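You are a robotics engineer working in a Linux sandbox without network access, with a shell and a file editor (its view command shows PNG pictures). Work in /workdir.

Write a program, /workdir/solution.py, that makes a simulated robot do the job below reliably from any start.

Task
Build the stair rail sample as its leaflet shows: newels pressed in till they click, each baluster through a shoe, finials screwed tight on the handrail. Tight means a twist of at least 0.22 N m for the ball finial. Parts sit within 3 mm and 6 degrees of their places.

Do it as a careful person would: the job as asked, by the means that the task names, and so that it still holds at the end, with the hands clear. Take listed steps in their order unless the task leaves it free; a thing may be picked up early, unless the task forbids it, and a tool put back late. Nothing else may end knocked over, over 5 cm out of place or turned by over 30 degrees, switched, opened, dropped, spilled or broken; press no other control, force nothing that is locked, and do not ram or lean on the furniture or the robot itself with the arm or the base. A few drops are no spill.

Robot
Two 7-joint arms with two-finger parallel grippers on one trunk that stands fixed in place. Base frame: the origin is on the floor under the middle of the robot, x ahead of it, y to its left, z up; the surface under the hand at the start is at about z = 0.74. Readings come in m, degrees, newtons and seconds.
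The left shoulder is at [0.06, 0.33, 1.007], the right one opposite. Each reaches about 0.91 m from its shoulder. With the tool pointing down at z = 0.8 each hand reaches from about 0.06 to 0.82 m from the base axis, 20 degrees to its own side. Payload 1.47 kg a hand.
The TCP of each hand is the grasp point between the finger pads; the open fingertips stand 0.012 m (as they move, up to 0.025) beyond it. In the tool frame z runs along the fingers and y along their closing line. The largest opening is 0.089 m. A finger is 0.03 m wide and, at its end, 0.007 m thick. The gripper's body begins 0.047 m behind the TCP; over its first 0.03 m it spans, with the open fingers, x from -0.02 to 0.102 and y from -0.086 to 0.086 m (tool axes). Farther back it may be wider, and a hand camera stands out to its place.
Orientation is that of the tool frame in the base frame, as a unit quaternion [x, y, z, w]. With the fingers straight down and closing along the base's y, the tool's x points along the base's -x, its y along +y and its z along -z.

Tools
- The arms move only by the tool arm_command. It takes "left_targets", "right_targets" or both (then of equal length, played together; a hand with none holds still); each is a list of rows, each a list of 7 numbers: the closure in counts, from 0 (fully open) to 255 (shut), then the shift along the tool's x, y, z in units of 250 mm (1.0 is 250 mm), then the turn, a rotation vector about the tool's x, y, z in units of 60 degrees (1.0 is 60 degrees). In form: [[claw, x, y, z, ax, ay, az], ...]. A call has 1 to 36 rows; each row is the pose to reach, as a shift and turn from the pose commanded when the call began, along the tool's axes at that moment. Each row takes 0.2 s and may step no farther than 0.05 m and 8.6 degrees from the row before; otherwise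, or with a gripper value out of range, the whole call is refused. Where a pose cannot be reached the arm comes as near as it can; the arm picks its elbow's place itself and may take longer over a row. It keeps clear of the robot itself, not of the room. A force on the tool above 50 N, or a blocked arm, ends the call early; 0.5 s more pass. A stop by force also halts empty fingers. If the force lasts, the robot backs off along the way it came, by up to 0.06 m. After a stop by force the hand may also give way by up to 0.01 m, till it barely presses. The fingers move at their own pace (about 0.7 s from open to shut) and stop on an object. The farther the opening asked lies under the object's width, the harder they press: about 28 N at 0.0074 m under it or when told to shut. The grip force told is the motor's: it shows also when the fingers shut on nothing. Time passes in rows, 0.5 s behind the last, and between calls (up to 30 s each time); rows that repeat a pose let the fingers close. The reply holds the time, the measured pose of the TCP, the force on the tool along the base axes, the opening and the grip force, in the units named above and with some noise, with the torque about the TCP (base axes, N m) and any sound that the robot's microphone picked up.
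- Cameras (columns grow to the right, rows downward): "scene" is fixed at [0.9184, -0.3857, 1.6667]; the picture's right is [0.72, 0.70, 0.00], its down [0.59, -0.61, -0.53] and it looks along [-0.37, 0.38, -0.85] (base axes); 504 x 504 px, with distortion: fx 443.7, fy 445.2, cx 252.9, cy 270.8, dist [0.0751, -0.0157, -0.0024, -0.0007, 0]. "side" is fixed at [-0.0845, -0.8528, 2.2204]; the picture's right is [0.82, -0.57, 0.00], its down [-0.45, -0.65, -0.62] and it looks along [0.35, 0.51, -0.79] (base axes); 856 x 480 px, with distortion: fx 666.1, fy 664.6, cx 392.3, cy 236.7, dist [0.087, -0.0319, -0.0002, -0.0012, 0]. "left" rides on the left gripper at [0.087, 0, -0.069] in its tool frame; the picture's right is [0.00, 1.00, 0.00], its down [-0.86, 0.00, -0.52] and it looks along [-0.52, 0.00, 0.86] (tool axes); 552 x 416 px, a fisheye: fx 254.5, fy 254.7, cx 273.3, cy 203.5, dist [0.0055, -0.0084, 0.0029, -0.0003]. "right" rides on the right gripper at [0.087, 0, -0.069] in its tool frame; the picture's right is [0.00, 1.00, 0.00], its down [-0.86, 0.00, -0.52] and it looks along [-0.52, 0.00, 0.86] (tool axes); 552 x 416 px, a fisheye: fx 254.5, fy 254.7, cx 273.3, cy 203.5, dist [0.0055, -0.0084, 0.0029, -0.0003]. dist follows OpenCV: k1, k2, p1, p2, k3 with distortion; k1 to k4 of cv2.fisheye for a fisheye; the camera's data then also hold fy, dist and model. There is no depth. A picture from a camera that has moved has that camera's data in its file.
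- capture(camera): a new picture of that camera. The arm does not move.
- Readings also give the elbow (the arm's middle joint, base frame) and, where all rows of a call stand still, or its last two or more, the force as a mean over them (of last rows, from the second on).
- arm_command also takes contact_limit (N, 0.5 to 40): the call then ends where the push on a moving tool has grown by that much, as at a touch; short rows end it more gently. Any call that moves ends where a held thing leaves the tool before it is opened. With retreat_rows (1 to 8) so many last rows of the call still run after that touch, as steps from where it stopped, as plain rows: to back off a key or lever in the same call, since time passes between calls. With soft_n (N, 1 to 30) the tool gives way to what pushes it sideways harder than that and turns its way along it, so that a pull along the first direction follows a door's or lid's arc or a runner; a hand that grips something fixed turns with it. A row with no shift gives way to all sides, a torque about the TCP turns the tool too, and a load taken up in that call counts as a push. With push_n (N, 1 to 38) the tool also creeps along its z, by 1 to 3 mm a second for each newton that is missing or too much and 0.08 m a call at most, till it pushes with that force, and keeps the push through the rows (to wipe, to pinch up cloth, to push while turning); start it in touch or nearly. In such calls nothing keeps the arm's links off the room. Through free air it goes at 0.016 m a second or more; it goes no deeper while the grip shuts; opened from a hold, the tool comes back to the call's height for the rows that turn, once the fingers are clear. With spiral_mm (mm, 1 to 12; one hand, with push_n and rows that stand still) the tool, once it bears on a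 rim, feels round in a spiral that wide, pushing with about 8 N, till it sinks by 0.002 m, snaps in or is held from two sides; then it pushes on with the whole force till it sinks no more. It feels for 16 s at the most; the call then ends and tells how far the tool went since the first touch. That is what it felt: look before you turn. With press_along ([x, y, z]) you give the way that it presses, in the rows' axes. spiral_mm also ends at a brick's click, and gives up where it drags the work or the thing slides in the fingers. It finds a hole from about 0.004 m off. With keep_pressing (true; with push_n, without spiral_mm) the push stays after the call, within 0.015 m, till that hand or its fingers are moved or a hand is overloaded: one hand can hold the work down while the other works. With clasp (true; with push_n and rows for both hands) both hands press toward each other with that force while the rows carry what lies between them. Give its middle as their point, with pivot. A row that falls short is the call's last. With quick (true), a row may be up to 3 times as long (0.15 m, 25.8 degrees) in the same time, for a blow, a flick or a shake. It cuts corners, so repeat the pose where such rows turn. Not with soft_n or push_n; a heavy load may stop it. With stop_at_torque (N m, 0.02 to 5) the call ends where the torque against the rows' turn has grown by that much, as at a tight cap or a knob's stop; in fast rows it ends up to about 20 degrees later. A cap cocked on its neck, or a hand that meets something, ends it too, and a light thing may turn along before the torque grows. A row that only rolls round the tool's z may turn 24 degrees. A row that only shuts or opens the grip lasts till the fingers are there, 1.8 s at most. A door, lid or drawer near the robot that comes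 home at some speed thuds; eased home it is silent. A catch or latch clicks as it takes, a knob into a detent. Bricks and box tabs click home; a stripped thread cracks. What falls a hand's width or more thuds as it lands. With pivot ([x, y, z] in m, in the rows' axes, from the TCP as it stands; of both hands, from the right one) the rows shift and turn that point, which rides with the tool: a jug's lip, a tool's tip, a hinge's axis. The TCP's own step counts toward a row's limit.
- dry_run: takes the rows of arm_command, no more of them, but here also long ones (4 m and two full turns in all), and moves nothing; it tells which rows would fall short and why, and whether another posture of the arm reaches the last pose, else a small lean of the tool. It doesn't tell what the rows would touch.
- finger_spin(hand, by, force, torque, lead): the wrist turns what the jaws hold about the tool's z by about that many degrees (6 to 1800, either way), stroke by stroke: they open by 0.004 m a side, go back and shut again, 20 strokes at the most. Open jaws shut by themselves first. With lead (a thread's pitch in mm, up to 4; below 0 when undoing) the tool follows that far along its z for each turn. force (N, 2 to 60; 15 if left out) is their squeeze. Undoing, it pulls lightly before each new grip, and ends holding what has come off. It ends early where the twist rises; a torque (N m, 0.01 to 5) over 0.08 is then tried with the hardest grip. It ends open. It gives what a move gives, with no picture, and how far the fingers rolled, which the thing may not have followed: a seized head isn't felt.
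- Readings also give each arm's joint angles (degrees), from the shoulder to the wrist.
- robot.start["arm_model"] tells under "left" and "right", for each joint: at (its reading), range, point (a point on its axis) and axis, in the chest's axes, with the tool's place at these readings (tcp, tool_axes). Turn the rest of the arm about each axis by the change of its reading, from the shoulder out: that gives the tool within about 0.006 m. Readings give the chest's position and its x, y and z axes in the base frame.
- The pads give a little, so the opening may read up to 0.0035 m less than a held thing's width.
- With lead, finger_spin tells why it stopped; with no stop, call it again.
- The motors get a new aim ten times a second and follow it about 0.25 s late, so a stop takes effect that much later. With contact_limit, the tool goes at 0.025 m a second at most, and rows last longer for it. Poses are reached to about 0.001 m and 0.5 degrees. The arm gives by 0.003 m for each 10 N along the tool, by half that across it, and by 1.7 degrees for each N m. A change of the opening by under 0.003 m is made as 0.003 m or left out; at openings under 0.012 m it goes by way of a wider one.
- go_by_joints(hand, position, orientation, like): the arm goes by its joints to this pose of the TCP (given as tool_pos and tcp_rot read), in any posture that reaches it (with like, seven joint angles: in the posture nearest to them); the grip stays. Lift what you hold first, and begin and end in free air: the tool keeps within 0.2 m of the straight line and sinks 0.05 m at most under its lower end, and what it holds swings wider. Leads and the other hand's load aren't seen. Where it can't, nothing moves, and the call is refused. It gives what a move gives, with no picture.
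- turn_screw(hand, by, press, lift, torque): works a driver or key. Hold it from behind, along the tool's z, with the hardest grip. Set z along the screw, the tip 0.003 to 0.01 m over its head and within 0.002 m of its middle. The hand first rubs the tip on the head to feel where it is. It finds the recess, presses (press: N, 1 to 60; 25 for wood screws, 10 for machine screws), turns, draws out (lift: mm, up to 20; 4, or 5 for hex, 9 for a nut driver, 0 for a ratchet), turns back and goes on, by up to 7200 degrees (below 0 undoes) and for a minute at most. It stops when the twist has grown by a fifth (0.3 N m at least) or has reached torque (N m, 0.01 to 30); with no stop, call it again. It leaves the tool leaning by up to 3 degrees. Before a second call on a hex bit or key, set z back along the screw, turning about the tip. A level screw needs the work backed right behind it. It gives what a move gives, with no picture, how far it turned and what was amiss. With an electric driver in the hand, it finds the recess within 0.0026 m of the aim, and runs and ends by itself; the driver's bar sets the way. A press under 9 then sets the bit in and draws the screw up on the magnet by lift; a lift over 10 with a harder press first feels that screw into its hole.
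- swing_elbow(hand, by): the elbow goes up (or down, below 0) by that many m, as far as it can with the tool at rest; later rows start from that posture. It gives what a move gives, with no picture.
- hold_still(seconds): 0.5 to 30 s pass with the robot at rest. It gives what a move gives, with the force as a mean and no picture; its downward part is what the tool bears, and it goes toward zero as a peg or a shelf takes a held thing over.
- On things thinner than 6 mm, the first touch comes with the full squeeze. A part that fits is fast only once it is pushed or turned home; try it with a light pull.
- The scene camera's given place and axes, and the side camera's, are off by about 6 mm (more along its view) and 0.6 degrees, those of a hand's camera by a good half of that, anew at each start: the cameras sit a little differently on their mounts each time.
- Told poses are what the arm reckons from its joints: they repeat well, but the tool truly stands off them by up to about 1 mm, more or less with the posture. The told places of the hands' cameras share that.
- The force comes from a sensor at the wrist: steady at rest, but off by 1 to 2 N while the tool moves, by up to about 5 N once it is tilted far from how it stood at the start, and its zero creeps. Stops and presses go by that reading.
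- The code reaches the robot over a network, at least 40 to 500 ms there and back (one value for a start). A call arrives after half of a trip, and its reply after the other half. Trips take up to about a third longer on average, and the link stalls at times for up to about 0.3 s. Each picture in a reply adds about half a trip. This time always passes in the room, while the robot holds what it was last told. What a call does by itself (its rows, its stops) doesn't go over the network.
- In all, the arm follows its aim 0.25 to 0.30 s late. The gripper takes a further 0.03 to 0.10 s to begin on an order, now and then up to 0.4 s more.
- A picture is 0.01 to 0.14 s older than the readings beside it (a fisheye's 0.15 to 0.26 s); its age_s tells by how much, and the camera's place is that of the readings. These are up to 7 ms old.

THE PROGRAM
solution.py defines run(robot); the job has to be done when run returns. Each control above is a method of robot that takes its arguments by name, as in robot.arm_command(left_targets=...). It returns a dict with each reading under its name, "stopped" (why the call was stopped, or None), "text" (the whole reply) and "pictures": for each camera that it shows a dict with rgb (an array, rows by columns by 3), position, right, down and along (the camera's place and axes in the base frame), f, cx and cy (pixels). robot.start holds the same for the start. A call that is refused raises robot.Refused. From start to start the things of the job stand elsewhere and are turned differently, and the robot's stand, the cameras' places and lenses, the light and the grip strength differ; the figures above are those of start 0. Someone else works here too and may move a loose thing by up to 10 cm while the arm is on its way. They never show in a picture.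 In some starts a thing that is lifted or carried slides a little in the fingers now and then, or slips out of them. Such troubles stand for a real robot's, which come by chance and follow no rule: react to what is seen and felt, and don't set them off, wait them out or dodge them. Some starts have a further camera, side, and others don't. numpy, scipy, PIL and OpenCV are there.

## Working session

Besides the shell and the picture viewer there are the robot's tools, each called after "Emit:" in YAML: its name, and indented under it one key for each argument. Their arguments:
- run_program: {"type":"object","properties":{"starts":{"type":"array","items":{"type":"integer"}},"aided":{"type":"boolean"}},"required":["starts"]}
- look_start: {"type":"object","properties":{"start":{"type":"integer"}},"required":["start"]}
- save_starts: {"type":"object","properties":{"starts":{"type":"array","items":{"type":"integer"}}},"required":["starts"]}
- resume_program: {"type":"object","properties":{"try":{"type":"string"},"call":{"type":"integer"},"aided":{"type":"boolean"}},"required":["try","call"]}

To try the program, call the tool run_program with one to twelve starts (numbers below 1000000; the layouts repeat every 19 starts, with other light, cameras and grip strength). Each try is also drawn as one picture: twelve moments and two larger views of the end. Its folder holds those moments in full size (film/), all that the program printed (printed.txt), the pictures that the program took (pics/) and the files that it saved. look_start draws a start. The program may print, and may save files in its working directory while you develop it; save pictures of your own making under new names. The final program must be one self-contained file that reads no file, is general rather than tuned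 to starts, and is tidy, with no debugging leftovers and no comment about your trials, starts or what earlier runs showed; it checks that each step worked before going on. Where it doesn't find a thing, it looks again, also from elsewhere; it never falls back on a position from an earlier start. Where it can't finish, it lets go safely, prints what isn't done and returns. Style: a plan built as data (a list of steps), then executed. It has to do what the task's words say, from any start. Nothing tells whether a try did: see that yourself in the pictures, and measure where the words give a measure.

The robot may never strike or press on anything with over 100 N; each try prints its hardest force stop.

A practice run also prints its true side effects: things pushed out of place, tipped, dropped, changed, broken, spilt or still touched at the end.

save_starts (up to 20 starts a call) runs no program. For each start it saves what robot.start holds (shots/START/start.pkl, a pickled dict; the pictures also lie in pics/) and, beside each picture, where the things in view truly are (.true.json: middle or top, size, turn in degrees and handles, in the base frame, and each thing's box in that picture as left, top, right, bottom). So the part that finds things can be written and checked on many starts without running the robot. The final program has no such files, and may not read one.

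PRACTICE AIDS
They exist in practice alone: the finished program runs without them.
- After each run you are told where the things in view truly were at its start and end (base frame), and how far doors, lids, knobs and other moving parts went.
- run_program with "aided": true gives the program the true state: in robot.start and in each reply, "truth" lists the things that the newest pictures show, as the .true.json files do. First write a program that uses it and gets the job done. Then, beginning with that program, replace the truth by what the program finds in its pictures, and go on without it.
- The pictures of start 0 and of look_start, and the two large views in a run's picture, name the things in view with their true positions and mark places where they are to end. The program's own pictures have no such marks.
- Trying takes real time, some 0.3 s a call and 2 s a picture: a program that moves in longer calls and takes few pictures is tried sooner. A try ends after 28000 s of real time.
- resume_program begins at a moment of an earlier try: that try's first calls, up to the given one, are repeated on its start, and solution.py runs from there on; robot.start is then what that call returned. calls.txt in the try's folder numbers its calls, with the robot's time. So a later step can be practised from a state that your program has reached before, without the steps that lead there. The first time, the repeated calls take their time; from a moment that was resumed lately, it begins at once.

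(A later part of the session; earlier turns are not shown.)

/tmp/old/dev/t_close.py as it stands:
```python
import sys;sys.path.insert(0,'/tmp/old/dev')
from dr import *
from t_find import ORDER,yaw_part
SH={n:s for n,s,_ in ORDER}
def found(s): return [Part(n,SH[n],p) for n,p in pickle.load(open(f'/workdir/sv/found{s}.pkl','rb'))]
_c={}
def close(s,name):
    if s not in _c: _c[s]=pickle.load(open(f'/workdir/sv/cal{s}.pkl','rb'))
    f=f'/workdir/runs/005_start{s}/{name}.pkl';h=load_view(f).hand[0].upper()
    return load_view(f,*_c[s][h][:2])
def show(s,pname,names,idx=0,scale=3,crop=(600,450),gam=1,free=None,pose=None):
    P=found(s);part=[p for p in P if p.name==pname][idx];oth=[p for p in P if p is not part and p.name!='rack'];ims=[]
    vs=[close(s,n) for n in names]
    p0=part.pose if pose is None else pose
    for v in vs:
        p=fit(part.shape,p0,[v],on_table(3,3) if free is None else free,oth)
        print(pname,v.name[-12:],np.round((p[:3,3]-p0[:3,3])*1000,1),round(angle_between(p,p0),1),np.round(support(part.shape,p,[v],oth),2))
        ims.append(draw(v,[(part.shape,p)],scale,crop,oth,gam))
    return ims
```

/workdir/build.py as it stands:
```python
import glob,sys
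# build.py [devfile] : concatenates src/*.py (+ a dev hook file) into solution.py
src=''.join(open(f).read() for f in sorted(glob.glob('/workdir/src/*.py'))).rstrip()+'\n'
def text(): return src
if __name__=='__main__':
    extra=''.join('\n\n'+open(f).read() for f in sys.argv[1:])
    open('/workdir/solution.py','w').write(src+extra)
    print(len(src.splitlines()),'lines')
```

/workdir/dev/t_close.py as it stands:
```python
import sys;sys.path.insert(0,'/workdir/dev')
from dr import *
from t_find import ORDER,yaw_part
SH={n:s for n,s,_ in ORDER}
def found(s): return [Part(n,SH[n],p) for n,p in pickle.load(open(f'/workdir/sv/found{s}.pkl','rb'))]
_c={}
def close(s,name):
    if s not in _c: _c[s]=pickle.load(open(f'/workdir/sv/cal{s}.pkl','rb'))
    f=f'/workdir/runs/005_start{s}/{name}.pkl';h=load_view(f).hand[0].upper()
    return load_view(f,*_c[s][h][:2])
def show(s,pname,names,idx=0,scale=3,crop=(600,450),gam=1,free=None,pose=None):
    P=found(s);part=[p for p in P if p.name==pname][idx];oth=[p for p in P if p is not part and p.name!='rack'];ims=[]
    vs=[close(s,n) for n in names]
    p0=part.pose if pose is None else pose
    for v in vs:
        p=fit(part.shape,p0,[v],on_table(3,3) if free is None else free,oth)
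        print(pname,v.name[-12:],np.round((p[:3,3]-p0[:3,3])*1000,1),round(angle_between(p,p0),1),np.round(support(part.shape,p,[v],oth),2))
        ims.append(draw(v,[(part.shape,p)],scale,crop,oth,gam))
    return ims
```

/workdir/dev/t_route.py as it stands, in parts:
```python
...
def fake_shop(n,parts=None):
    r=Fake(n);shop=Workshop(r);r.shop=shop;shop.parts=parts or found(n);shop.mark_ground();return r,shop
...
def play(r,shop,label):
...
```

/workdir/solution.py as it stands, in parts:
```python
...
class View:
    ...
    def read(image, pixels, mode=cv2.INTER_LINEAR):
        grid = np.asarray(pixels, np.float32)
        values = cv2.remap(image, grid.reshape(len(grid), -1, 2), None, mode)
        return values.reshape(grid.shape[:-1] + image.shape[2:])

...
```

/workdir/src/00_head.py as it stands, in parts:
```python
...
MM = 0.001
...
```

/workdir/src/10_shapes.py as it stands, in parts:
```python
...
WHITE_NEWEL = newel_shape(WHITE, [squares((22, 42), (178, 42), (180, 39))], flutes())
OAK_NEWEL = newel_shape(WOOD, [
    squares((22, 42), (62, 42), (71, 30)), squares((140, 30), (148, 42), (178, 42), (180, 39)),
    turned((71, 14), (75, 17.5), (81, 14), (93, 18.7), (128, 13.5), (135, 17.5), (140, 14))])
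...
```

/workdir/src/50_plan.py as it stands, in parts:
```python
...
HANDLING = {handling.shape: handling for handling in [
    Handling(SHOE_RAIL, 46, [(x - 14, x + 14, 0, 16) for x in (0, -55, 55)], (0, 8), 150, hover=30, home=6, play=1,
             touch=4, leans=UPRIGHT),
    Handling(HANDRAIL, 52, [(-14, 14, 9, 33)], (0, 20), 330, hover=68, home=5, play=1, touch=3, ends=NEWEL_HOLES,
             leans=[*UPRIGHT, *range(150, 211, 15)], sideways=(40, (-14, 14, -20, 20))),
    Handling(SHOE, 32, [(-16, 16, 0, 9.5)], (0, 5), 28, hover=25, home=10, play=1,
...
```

```bash
cd /workdir; cat src/70_work.py
```

```text
# ---------------------------------------------------------------- the work

SURVEY = [(0.60, 0.36, 20), (0.66, 0.28, 90), (0.45, 0.30, 90), (0.58, 0.10, 180),
          (0.62, 0.42, 180), (0.66, 0.35, 270), (0.55, 0.12, 270), (0.45, 0.42, 270)]
# Steps across and along the fingers' closing line at which a part that catches is tried again.
PECKS = sorted(itertools.product(range(-4, 5), range(-2, 3)), key=lambda peck: peck[0] ** 2 + 2.5 * peck[1] ** 2)[1:31]
PECKS += [(way * steps, 0) for steps in range(5, 10) for way in (1, -1)]
# How far a newel may have sunk in the fingers, and swung sideways and about their closing line.
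FAR_SLIDES = list(itertools.product((0.01, 0.025), (-5, 0, 5), (-14, -7, 0, 7, 14)))
# With a smaller share of its edges borne out in a close view, a thing counts as gone.
LEAST_SHARE = defaultdict(lambda: 0.18, {BASE: 0.35, SHOE_RAIL: 0.45, HANDRAIL: 0.45, SHOE: 0.25,
                                         TWISTED: 0.1, KNUCKLE: 0.1})


def level_axes(tool):
    """Axes across the fingers' closing line, along it and upward."""
    across = unit(np.cross(tool[:3, 1], UP))
    return np.c_[across, np.cross(UP, across), UP]


class Workshop(Layout):
    """The two hands at work on the things on the table."""

    def __init__(self, robot):
        super().__init__([Hand(robot, name) for name in HANDS])
        self.mishaps = (Trouble, robot.Refused)
        for hand in self.hands:
            self.other(hand).neighbour = hand.boxes(hand.berth.joints)

    def other(self, hand):
        return self.hands[hand is self.hands[0]]

    # ------------------------------------------------------------ getting about

    def room_for(self, hand):
        return room_of(self.without(hand.held), self.other(hand).boxes(self.other(hand).joints))

    def stop_at(self, hand, tools, margin=0.012):
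        """The first of the tool poses that is within reach and clear of things, with a posture for it, or None."""
        room = self.room_for(hand)
        for tool, joints, strain in zip(tools, *hand.chain.postures(np.array(tools))):
            if np.isfinite(strain) and hand.clearance(joints[None], hand.opening, room) > margin:
                return Stop(tool, joints)
        return None

    def travel(self, hand, stop):
        hand.travel(stop, self.room_for(hand))

    def park(self, hand):
        if distance(hand.tool, hand.berth.tool) > 0.02:
            self.travel(hand, hand.berth)

    # ------------------------------------------------------------ looking

    def look_round(self, hand):
        """Views of the hand's half of the table, from other spots each time; the first ones calibrate its camera."""
        self.park(self.other(hand))
        views = []
        for x, y, yaw in SURVEY:
            aside = self.rng.uniform(-1, 1, 3) * (0.03, 0.05, 20) * (hand.colour is not None)
            x, y, yaw = np.array([x, y * hand.side, yaw * hand.side]) + aside
            tools = [tool_pose((x - back, y, z), yaw) for z in (1.04, 1.09) for back in (0, 0.04)]
            stop = self.stop_at(hand, tools, 0.02)
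            if stop:
                self.travel(hand, stop)
                hand.open_to(WIDEST)
                views.append(hand.look())
        if hand.colour is None:
            hand.colour = np.median([view.table_colour() for view in views], 0)
            for view in views:
                view.balance(hand.colour)
            hand.mount = calibrate(views)
        return views

    def look_at(self, hand, spots, yaw):
        """A view from above of each spot that the hand can get over; yaw is the turn of the tool it likes best."""
        stances = list(itertools.product((0.07, 0.12, 0.19, 0.26), (0, 25, -25), (0, 180, 90, 270)))
        views = []
        for spot in spots:
            stop = self.stop_at(hand, [tool_pose(spot, yaw + spin, tilt) @ shift(z=-height)
                                       for height, tilt, spin in stances])
            if stop:
                self.travel(hand, stop)
                views.append(hand.look())
        return views

    def look_aside(self, hand):
        """A view from a little beside where the hand is, or None; there a baluster's foot stands out from its shoe."""
        start = hand.aim
        for aside in (start @ shift(y=0.034), start @ shift(y=-0.034)):
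            path = hand.chain.follow(hand.joints, line(start, aside))
            if path is not None and hand.clearance(path, hand.opening, self.room_for(hand), hand.load) > 0.008:
                hand.move(aside)
                view = hand.look()
                hand.move(start)
                return view
        return None

    def look_everywhere(self):
        return [view for hand in self.hands for view in self.look_round(hand)]

    def search_for(self, lost=None):
        """Looks round, and seeks anew the lost part and whatever else is not clearly where it was."""
        views, doubtful = self.look_everywhere(), []
        for share, base in Search(views).candidates("base", BASE, [])[:1] if lost and lost.shape is BASE else []:
            if share > CONVINCING:
                lost.faint = distance(base.pose, lost.pose) < 0.004
                self.set_pose(lost, base.pose)
        for shoe in self.bare_shoes():
            pose, share, edges = self.refit(shoe, clearest(views, shoe.middle, 6), on_table(4, 8))
            has_moved = distance(pose, shoe.pose) > 0.0055 or angle_between(pose, shoe.pose) > 8
            if edges > 60 and (share < 0.25 or has_moved):
                shoe.pose, shoe.seat = pose, None
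        for part in self.without(*self.named("base")):
            if part.seat is None or part is lost:
                pose, share, edges = self.refit(part, clearest(views, part.middle, 6), on_table(1.5, 1), search=False)
                if edges > 60 and (share < 0.5 or part is lost):
                    doubtful.append((share + 0.15, part))
                elif part.seat is None:
                    part.pose = pose
        self.parts = self.without(*(part for _, part in doubtful))
        find_kit(views, self.parts, True, doubtful)
        for rail in self.loose_for(TOP[0], self.parts):
            rail.pose = right_side_up(rail.pose, views)

    def refit(self, part, views, free, pivot=None, search=True, sunk=0.0):
        """The part's pose as the views show it, the share of its edges that they bear out, and how many they show."""
        others = self.without(part)
        pose = fit(part.shape, shift(z=-sunk) @ part.pose, views, free, others, pivot, search)
        return pose, *support(part.shape, pose, views, others)

    def locate(self, part, views, free, search=True, check=True):
        """Corrects the pose of a part as far as the views show it; with check, it has to be there."""
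        pose, share, edges = self.refit(part, views, free, search=search)
        if edges < 25:
            return
        if share >= LEAST_SHARE[part.shape] or not check:
            self.set_pose(part, pose)
        elif not part.faint:
            part.faint = True
            raise Lost(part)

    def measure_grip(self, hand, view):
        """Notices whether the held part has slid in the fingers.

        Of two readings, unslid and slid, one is believed; returns the step that makes up for the other one.
        """
        part, is_bar = hand.held, hand.held.shape in (TWISTED, KNUCKLE)
        view = is_bar and self.look_aside(hand) or view
        part.pose, axes, pivot = view.tool @ hand.grip, view.tool[:3, :3], carry(view.tool, (0, 0, 0.01))
        close, share, _ = self.refit(part, [view], freedom((0.7, 0.3, 0.7), (0, 0.5, 0), axes), pivot, search=False)
        hangs_by_pin = is_bar and hand.has_slid
        free = freedom((4, 0.3, 4), (3, 3, 0) if hangs_by_pin else (0, 5, 0), axes)
        slid = [self.refit(part, [view], free, pivot, sunk=sunk) for sunk in ((0.025,) if hangs_by_pin else (0, 0.012))]
        far, better, _ = max(slid, key=lambda reading: reading[1] - 3 * distance(reading[0], close))
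        if part.shape in (WHITE_NEWEL, OAK_NEWEL) and share < max(0.25, better - 0.1):
            swung, best = max(self.far_slides(part, view, pivot), key=lambda reading: reading[1])
            if best > max(better + 0.04, share + 0.15):
                far, better = swung, best
        close = part.pose if is_bar else close
        believed, other = (far, close) if better > share + 0.1 else (close, far)
        hand.grip = inverse(view.tool) @ believed
        part.pose = hand.tool @ hand.grip
        return (believed - other)[:2, 3]

    def far_slides(self, part, view, pivot):
        """Readings (pose, share of edges borne out) of a held part, begun from many ways in which it may have slid."""
        others, axes = self.without(part), view.tool[:3, :3]
        for sunk, sideways, swing in FAR_SLIDES:
            free = freedom((4, 1, 4), (3, 4, 3), axes) if sideways else freedom((4, 0.3, 4), (0, 4, 0), axes)
            twist = np.r_[0, 0, 0, level_axes(view.tool) @ np.radians([sideways, swing, 0])]
            pose = nudged(shift(z=-sunk) @ part.pose, twist, pivot)
            for _ in range(2):
                pose = fit(part.shape, pose, [view], free, others, pivot)
            yield pose, support(part.shape, pose, [view], others)[0]

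    def measure_seat(self, place, seat, views):
        """Where the part has to go: the seat, shifted as the parts that receive it stand off theirs."""
        self.locate(self.base, views, on_table(2.5, 0.7))
        pose = self.base.pose @ seat
        hosts = [part for part in self.parts if part.seat is not None and part.name.endswith(place.host)
                 and abs(part.place.x - place.x) <= place.span]
        for host in hosts:
            self.locate(host, views, on_table(1, np.degrees(MM / max(host.shape.boxes[1][0, 0], 0.03))), check=False)
        if hosts:
            nominal = np.array([self.seat_of(host.place)[:2, 3] for host in hosts])
            found = np.array([host.pose[:3, 3] for host in hosts])
            along = found[-1] - found[0] if len(hosts) > 1 else hosts[0].pose[:3, 0]
            yaw = (np.degrees(np.arctan2(*(along @ pose[:3, :3])[1::-1])) + 45) % 90 - 45
            pose = shift(*found.mean(0)[:2]) @ turn("z", yaw) @ shift(*-nominal.mean(0)) @ pose
        return pose

    def inspect(self, part, views):
        """Makes sure that a part that was just built in is there, and that a shoe, which nothing guides, sits true."""
        seat = part.pose
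        self.locate(part, views, on_table(2.5, 5) if part.shape is SHOE else on_table(1, 1))
        if part.shape is not SHOE:
            self.set_pose(part, seat)
        elif distance(part.pose, seat) > 0.0025 or angle_between(part.pose, seat) > 4:
            part.seat = None
            raise Trouble("the shoe stands off its hole")

    # ------------------------------------------------------------ taking and leaving

    def take(self, hand, part, visit):
        grasp = inverse(visit.pose) @ visit.tool
        hand.tried.append(visit.tool)
        hand.open_to(visit.opening)
        ends = [carry(part.pose, part.shape.middle + (x * MM, 0, 0)) for x in HANDLING[part.shape].ends]
        views = self.look_at(hand, ends, yaw_of(visit.tool))
        self.travel(hand, visit.outside)
        self.locate(part, views + [hand.look()], on_table(2.5, 2.5, 0.6, part.leaning))
        tool, unladen = part.pose @ grasp, hand.torque
        hand.way_out = [tool @ inverse(visit.tool) @ visit.outside.tool]
        hand.move(hand.way_out[0])
        if not hand.move(tool, 0.004, contact_limit=8):
            raise Lost(part)
        try:
            self.pinch(hand, part, visit)
        except Lost:
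            hand.open_to(visit.opening)
            raise
        part.seat, part.leaning = None, False
        hand.hold(part, visit._replace(pose=part.pose))
        hand.way_out = [visit.raised.tool @ inverse(visit.tool) @ tool]
        hand.back_out()
        if hand.has_slid:
            hand.move(tool, 0.004, contact_limit=4)
            self.let_go(hand, visit)
            raise Lost(part, "slid in the fingers")
        if part.shape is HANDRAIL and np.linalg.norm(hand.torque - unladen) > 0.16:
            raise Lost(part, "is not held at its middle")

    def pinch(self, hand, part, visit):
        """Shuts the fingers on the part, and sees that they have it and where it has come to lie."""
        hand.open_to(0)
        if not -0.004 < hand.opening - visit.width < (0.015 if visit.askew else 0.002):
            raise Lost(part)
        part.pose = part.pose @ turn("z", visit.askew)
        view, across = hand.look(), 5 if visit.askew else 0.7
        free = freedom((across, 1.5, 0.5 + part.leaning), (0, 2 * part.leaning, 2 * bool(visit.askew)),
                       level_axes(hand.tool))
        self.locate(part, [view], free, search=bool(visit.askew), check=not visit.askew)
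        if part.shape is SHOE_RAIL and self.is_shifted(part, view):
            raise Lost(part)

    def is_shifted(self, rail, view):
        """Whether a rail whose ends are out of sight fits the view better with its holes shifted lengthwise."""
        others, free = self.without(rail), freedom((5, 0, 0), (0, 0, 0), rail.pose[:3, :3])
        poses = [fit(rail.shape, rail.pose @ shift(x * MM), [view], free, others) for x in range(-96, 97, 12)]
        shifted = [pose for pose in poses if distance(pose, rail.pose) > 0.005]
        return max(support(rail.shape, pose, [view], others)[0] for pose in shifted) \
            > support(rail.shape, rail.pose, [view], others)[0] + 0.04

    def lower(self, hand, pose, hint):
        """Lowers the held part to the pose and tells whether it got there.

        Where the part catches, it feels for the way on: first by the hint, then in small steps all round.
        """
        handling, goal = HANDLING[hand.held.shape], pose @ inverse(hand.grip)
        hand.way_out = [shift(z=hand.aim[2, 3] - goal[2, 3]) @ goal]
        hand.move(hand.way_out[0], 0.005)
        pecks = handling.play * np.array(PECKS) @ level_axes(goal)[:2, :2].T
        spot, least = np.zeros(2), np.inf
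        while True:
            hand.move(shift(*spot, -0.004) @ goal, 0.002, contact_limit=handling.touch)
            left = hand.tool[2, 3] - goal[2, 3]
            if left < least - 0.003:
                first = hint if np.isinf(least) else np.zeros(2)
                least, spots = left, [first] * int(np.linalg.norm(first - spot) > 0.0008) + list(spot + pecks)
            if left < handling.home or not spots:
                return left < handling.home
            spot = spots.pop(0)
            hand.play([shift(z=0.0025) @ hand.aim, shift(*spot, left + 0.0025) @ goal])

    def let_go(self, hand, visit):
        hand.held, hand.way_out = None, [hand.aim @ inverse(visit.tool) @ visit.outside.tool]
        hand.open_to(visit.opening)
        hand.back_out()

    def put_down(self, hand, visit):
        part = hand.held
        self.travel(hand, visit.raised)
        self.lower(hand, visit.pose, self.measure_grip(hand, hand.look()))
        self.let_go(hand, visit)
        part.pose = righted(part.shape, visit.pose)

    def drag(self, part):
        """Draws a low part a little way into the open, the fingertips on its top, in its bore or astride its ball."""
        for step, tools, opening in self.ways_to_drag(part):
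            for hand in sorted(self.hands, key=lambda hand: -hand.side * part.middle[1]):
                self.park(self.other(hand))
                hand.open_to(opening)
                stop = self.stop_at(hand, tools, 0.008)
                if stop:
                    self.travel(hand, stop)
                    hand.way_out = [step @ stop.tool]
                    if hand.move(DIP @ hand.aim, 0.003, contact_limit=4):
                        hand.move(step @ hand.aim, 0.003, contact_limit=18)
                    else:
                        hand.move(step @ hand.aim, 0.003, push_n=16, press_along=(-hand.aim[2, :3]).tolist())
                    hand.aim = hand.tool
                    hand.back_out()
                    return

    def centre(self, hand, rest):
        """Gives way to the stud's sideways push on the held finial, which would flick it off as the fingers open."""
        for _ in range(4):
            hand.move(shift(*(hand.force - rest)[:2] / 3000, 0.001) @ hand.aim)
            hand.move(shift(z=-0.005) @ hand.aim, 0.001, contact_limit=4)
            if np.linalg.norm((hand.force - rest)[:2]) < 1:
                return

    def screw(self, hand, rest):
        """Spins the finial in the hand down its stud and tells whether it is tight; one that binds early is undone."""
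        self.centre(hand, rest)
        turned = 0
        for _ in range(8):
            reply = hand.robot.finger_spin(hand=hand.name, by=1800, torque=0.3, lead=1.25)
            hand.note(reply)
            turned += reply["fingers rolled"]
            if "torque" in str(hand.stopped):
                if turned > 1440:
                    return True
                hand.note(hand.robot.finger_spin(hand=hand.name, by=-turned - 180, lead=-1.25))
                turned = 0
        return False

    # ------------------------------------------------------------ the steps

    def survey(self, _):
        find_kit(self.look_everywhere(), self.parts)
        if len(self.parts) < KIT_SIZE:
            self.search_for()
        if not self.named("base"):
            raise Trouble("the base is not to be seen")
        self.mark_ground()

    def lay_ready(self, place, is_due=False):
        """Rearranges things till a part can be brought straight to the place; returns that move, or None."""
        for _ in range(8):
            move, is_direct = self.next_move(place)
            if is_direct:
                move.part.place = place
                return move
            if not move:
                break
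            self.park(self.other(move.arm))
            self.take(move.arm, move.part, move.take)
            self.put_down(move.arm, move.leave)
        for part in self.loose_for(place, self.parts)[:1]:
            if is_due or self.is_hemmed_in(part):
                self.drag(part)
                raise Lost(part, "cannot be brought to its place as it lay")
        return None

    def build_in(self, place):
        if self.built_at(place):
            return
        move = self.lay_ready(place, is_due=True)
        if not move:
            raise Trouble(f"no {place.name} is to be seen")
        part, hand, slide = move.part, move.arm, HANDLING[move.part.shape].slide
        seat = shift(z=-slide) @ inverse(self.base.pose) @ move.leave.pose
        self.park(self.other(hand))
        before = self.look_at(hand, [carry(self.base.pose, (x * MM, 0, z * MM)) for x, z in place.looks],
                              yaw_of(move.leave.tool))
        pose = self.measure_seat(place, seat, before) if before else None
        self.take(hand, part, move.take)
        self.travel(hand, move.leave.raised)
        view, rest = hand.look(), hand.force
        hint = self.measure_grip(hand, view)
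        pose = pose if before else self.measure_seat(place, seat, [view])
        if not self.lower(hand, shift(z=slide) @ pose, hint):
            raise Lost(part, "does not go in")
        is_fast = part.shape is not FINIAL or self.screw(hand, rest)
        strayed = np.linalg.norm((hand.tool - move.leave.tool)[:2, 3])
        self.let_go(hand, move.leave)
        part.seat, part.pose = inverse(self.base.pose) @ pose, pose
        if not is_fast:
            raise Stuck("the finial does not get tight")
        self.inspect(part, [hand.look()])
        if strayed > 0.008:
            raise Lost(part, "may have missed its place")

    def press(self, place):
        """Presses a newel, with the fingertips on both sides of its stud, harder and harder till it clicks."""
        newel = self.built_at(place)
        tools = newel.pose @ np.array([tool_pose((0, 0, 0.27), yaw) for yaw in range(0, 360, 45)])
        strain, hand, above = min(((strain, hand, Stop(tool, joints)) for hand in self.hands
                                   for tool, joints, strain in zip(tools, *hand.chain.postures(tools))),
                                  key=lambda item: item[0] + distance(item[1].tool, item[2].tool))
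        if np.isinf(strain):
            raise Stuck(f"the {newel.name} is out of reach")
        self.park(self.other(hand))
        hand.open_to(0.014)
        self.travel(hand, above)
        self.locate(newel, [hand.look()], on_table(1, 1), check=False)
        hand.way_out = [shift(*newel.pose[:3, 3] + (0, 0, 0.27) - above.tool[:3, 3]) @ above.tool]
        on_top = shift(z=finger_tip(0.014) - 0.09) @ hand.way_out[0]
        hand.move(hand.way_out[0])
        rest = hand.force
        if not hand.move(shift(z=0.008) @ on_top, 0.004, contact_limit=6):
            raise Trouble(f"the fingers do not get past the stud of the {newel.name}")
        hand.move(shift(z=-0.003) @ on_top, 0.002, contact_limit=5)
        for _ in range(10):
            push = hand.force - rest
            if "snap" in hand.text or push[2] > 46:
                break
            hand.move(shift(*push[:2] / 4000, -np.clip((48 - push[2]) / 3000, 0.002, 0.008)) @ hand.aim, 0.001)
        clicked = "snap" in hand.text
        hand.back_out()
        if not clicked:
            raise Trouble(f"the {newel.name} did not click")

    # ------------------------------------------------------------ the plan

    def clear_hands(self):
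        """Gets the hands out of tight places; what they hold goes back to where it came from."""
        for hand in self.hands:
            hand.back_out()
            if hand.held:
                self.put_down(hand, hand.origin)
            elif hand.clearance(hand.joints[None], hand.opening, self.room_for(hand)) < 0.004:
                hand.move(shift(z=0.04) @ hand.aim @ shift(z=-0.02), 0.005, contact_limit=6)

    def work_through(self, plan):
        """Carries out the steps in their order and returns those that are not done."""
        done, failures, trouble = [], Counter(), None
        while len(done) < len(plan):
            step = next(step for step in plan if step not in done)
            try:
                if trouble:
                    self.clear_hands()
                    self.search_for(getattr(trouble, "part", None))
                    done = [step for step in done
                            if step.action in ("survey", "lay_ready") or self.built_at(step.place)]
                    trouble = None
                else:
                    getattr(self, step.action)(step.place)
                    done.append(step)
            except self.mishaps as new:
                print(f"Trouble at {step}: {new}")
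                trouble = new
                failures[step] += 1
                if failures[step] > getattr(new, "retries", 2):
                    break
        return [step for step in plan if step not in done]

    def set_down_here(self, hand):
        """Lowers what the hand holds straight down till it bears on something, and lets go of it there."""
        drop = carry(hand.held.pose, hand.held.shape.corners)[:, 2].min() - TABLE
        hand.way_out = [hand.aim]
        hand.move(shift(z=-drop) @ hand.aim, 0.004, contact_limit=4)
        hand.held = None
        hand.open_to(hand.origin.opening)

    def stand_clear(self):
        """Empties and parks the hands; what cannot be taken back to where it came from is set down on the spot."""
        for attempt in range(4):
            try:
                for hand in self.hands:
                    if hand.held and attempt > 1:
                        self.set_down_here(hand)
                self.clear_hands()
                for hand in self.hands:
                    self.park(hand)
                return
            except self.mishaps as trouble:
                print(f"Trouble in clearing the hands: {trouble}")


class Step(namedtuple("Step", "action place")):
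    def __str__(self):
        where = f" {self.place.name} at {self.place.x} mm" if self.place else ""
        return self.action.replace("_", " ") + where


# The leaflet's order. Before the balusters wall the table off, the later parts are laid ready.
PLAN = [Step("survey", None),
        *[Step("build_in", place) for place in RAIL + SHOES],
        *[Step("lay_ready", place) for place in FINIALS + TOP + SKIRTS + NEWELS],
        *[Step("build_in", place) for place in BALUSTERS],
        *[Step(action, place) for place in NEWELS for action in ("build_in", "press")],
        *[Step("build_in", place) for place in SKIRTS + TOP + FINIALS]]


def run(robot):
    shop = Workshop(robot)
    try:
        undone = shop.work_through(PLAN)
    finally:
        shop.stand_clear()
    print("Not done: " + "; ".join(map(str, undone)) if undone else "The stair rail sample is built.")
```

```bash
cd /workdir; cat /tmp/route1.log | tail -3; ls /tmp/route*.log; cat /tmp/route2.log 2>/dev/null; cat > dev/t_hov.py <<'E'
import sys;sys.path.insert(0,'/workdir/dev')
from t_route import *
for s in (WHITE_NEWEL,OAK_NEWEL): HANDLING[s].hover=float(sys.argv[1])*MM
for n in map(int,sys.argv[2:]): play(*fake_shop(n),n)
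E
export OMP_NUM_THREADS=1 OPENBLAS_NUM_THREADS=1; cd dev; (timeout 500 python3 t_hov.py 37 12 13 > /tmp/hov37.log 2>&1 &) ; timeout 500 python3 t_hov.py 50 12 13 > /tmp/hov50.log 2>&1; sleep 20; cat /tmp/hov37.log /tmp/hov50.log
```

```text
7 sim 720 cpu 58 ffi*:r-23,65(2.8) ffi*:r-18,70(3.7 13s)
8 sim 747 cpu 56 ssh*:r40,40A-15(3.8) ffi*:l-13,75(3.4) ffi*:l43,-45(2.9)
9 sim 729 cpu 51 ffi*:l-28,60(3.1) ffi*:r-38,50(2.8)
/tmp/route.log
/tmp/route1.log
/tmp/route2.log
12 sim 786 cpu 75 ffi*:l-28,60(2.4) ffi*:r-23,65(2.8) wne*:l45,45(5.4 21s) NO-oak newel 4s one*:l35,35(2.7)
13 sim 781 cpu 100 ffi*:l-12,-12(1.9 51s) ffi*:l48,-40(2.8) ffi*:l-38,50(2.9) wne*:l25,25(2.5)
14 sim 732 cpu 53 ffi*:l-23,65(3.6) ffi*:r43,-45(3.1)
15 sim 755 cpu 144 ffi*:l2,2(1.6 86s) ffi*:r-33,55(2.7) ffi*:r58,-30(3.0)
16 sim 707 cpu 39 ffi*:r-18,70(3.0) ffi*:r-23,65(2.7)
17 sim 715 cpu 56 ffi*:l-33,55(2.7) ffi*:r-23,65(3.0 12s)
18 sim 728 cpu 54 ffi*:l-28,60(2.6) ffi*:l-33,55(2.5)
12 sim 788 cpu 74 ffi*:l-28,60(2.4) ffi*:r-23,65(2.8) wne*:l45,45(5.4 22s) NO-oak newel 4s one*:l35,35(2.7)
13 sim 778 cpu 95 ffi*:l-12,-12(1.9 47s) ffi*:l48,-40(2.8) ffi*:l-38,50(2.9) wne*:l25,25(2.5)
12 sim 786 cpu 72 ffi*:l-28,60(2.4) ffi*:r-23,65(2.8) wne*:l45,45(5.4 21s) NO-oak newel 4s one*:l35,35(2.7)
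13 sim 781 cpu 95 ffi*:l-12,-12(1.9 47s) ffi*:l48,-40(2.8) ffi*:l-38,50(2.9) wne*:l25,25(2.5)
```

```bash
cd /workdir; python3 build.py; cp solution.py bak/solution_1255.py; rm -rf bak/src_1255; cp -r src bak/src_1255; awk 'length>120' solution.py | wc -l; grep -n -i "truth\|pickle\|open(\|debug\|hook" solution.py; wc -l solution.py; python3 -c "import ast;ast.parse(open('solution.py').read())"; python3 -m pyflakes solution.py 2>&1 | head
```

```text
2198 lines
0
1307:    def is_open(self, arms):
1619:        return next((site for site in sites if site.is_open(self.hands)), None)
2198 solution.py
python3.13: No module named pyflakes
```

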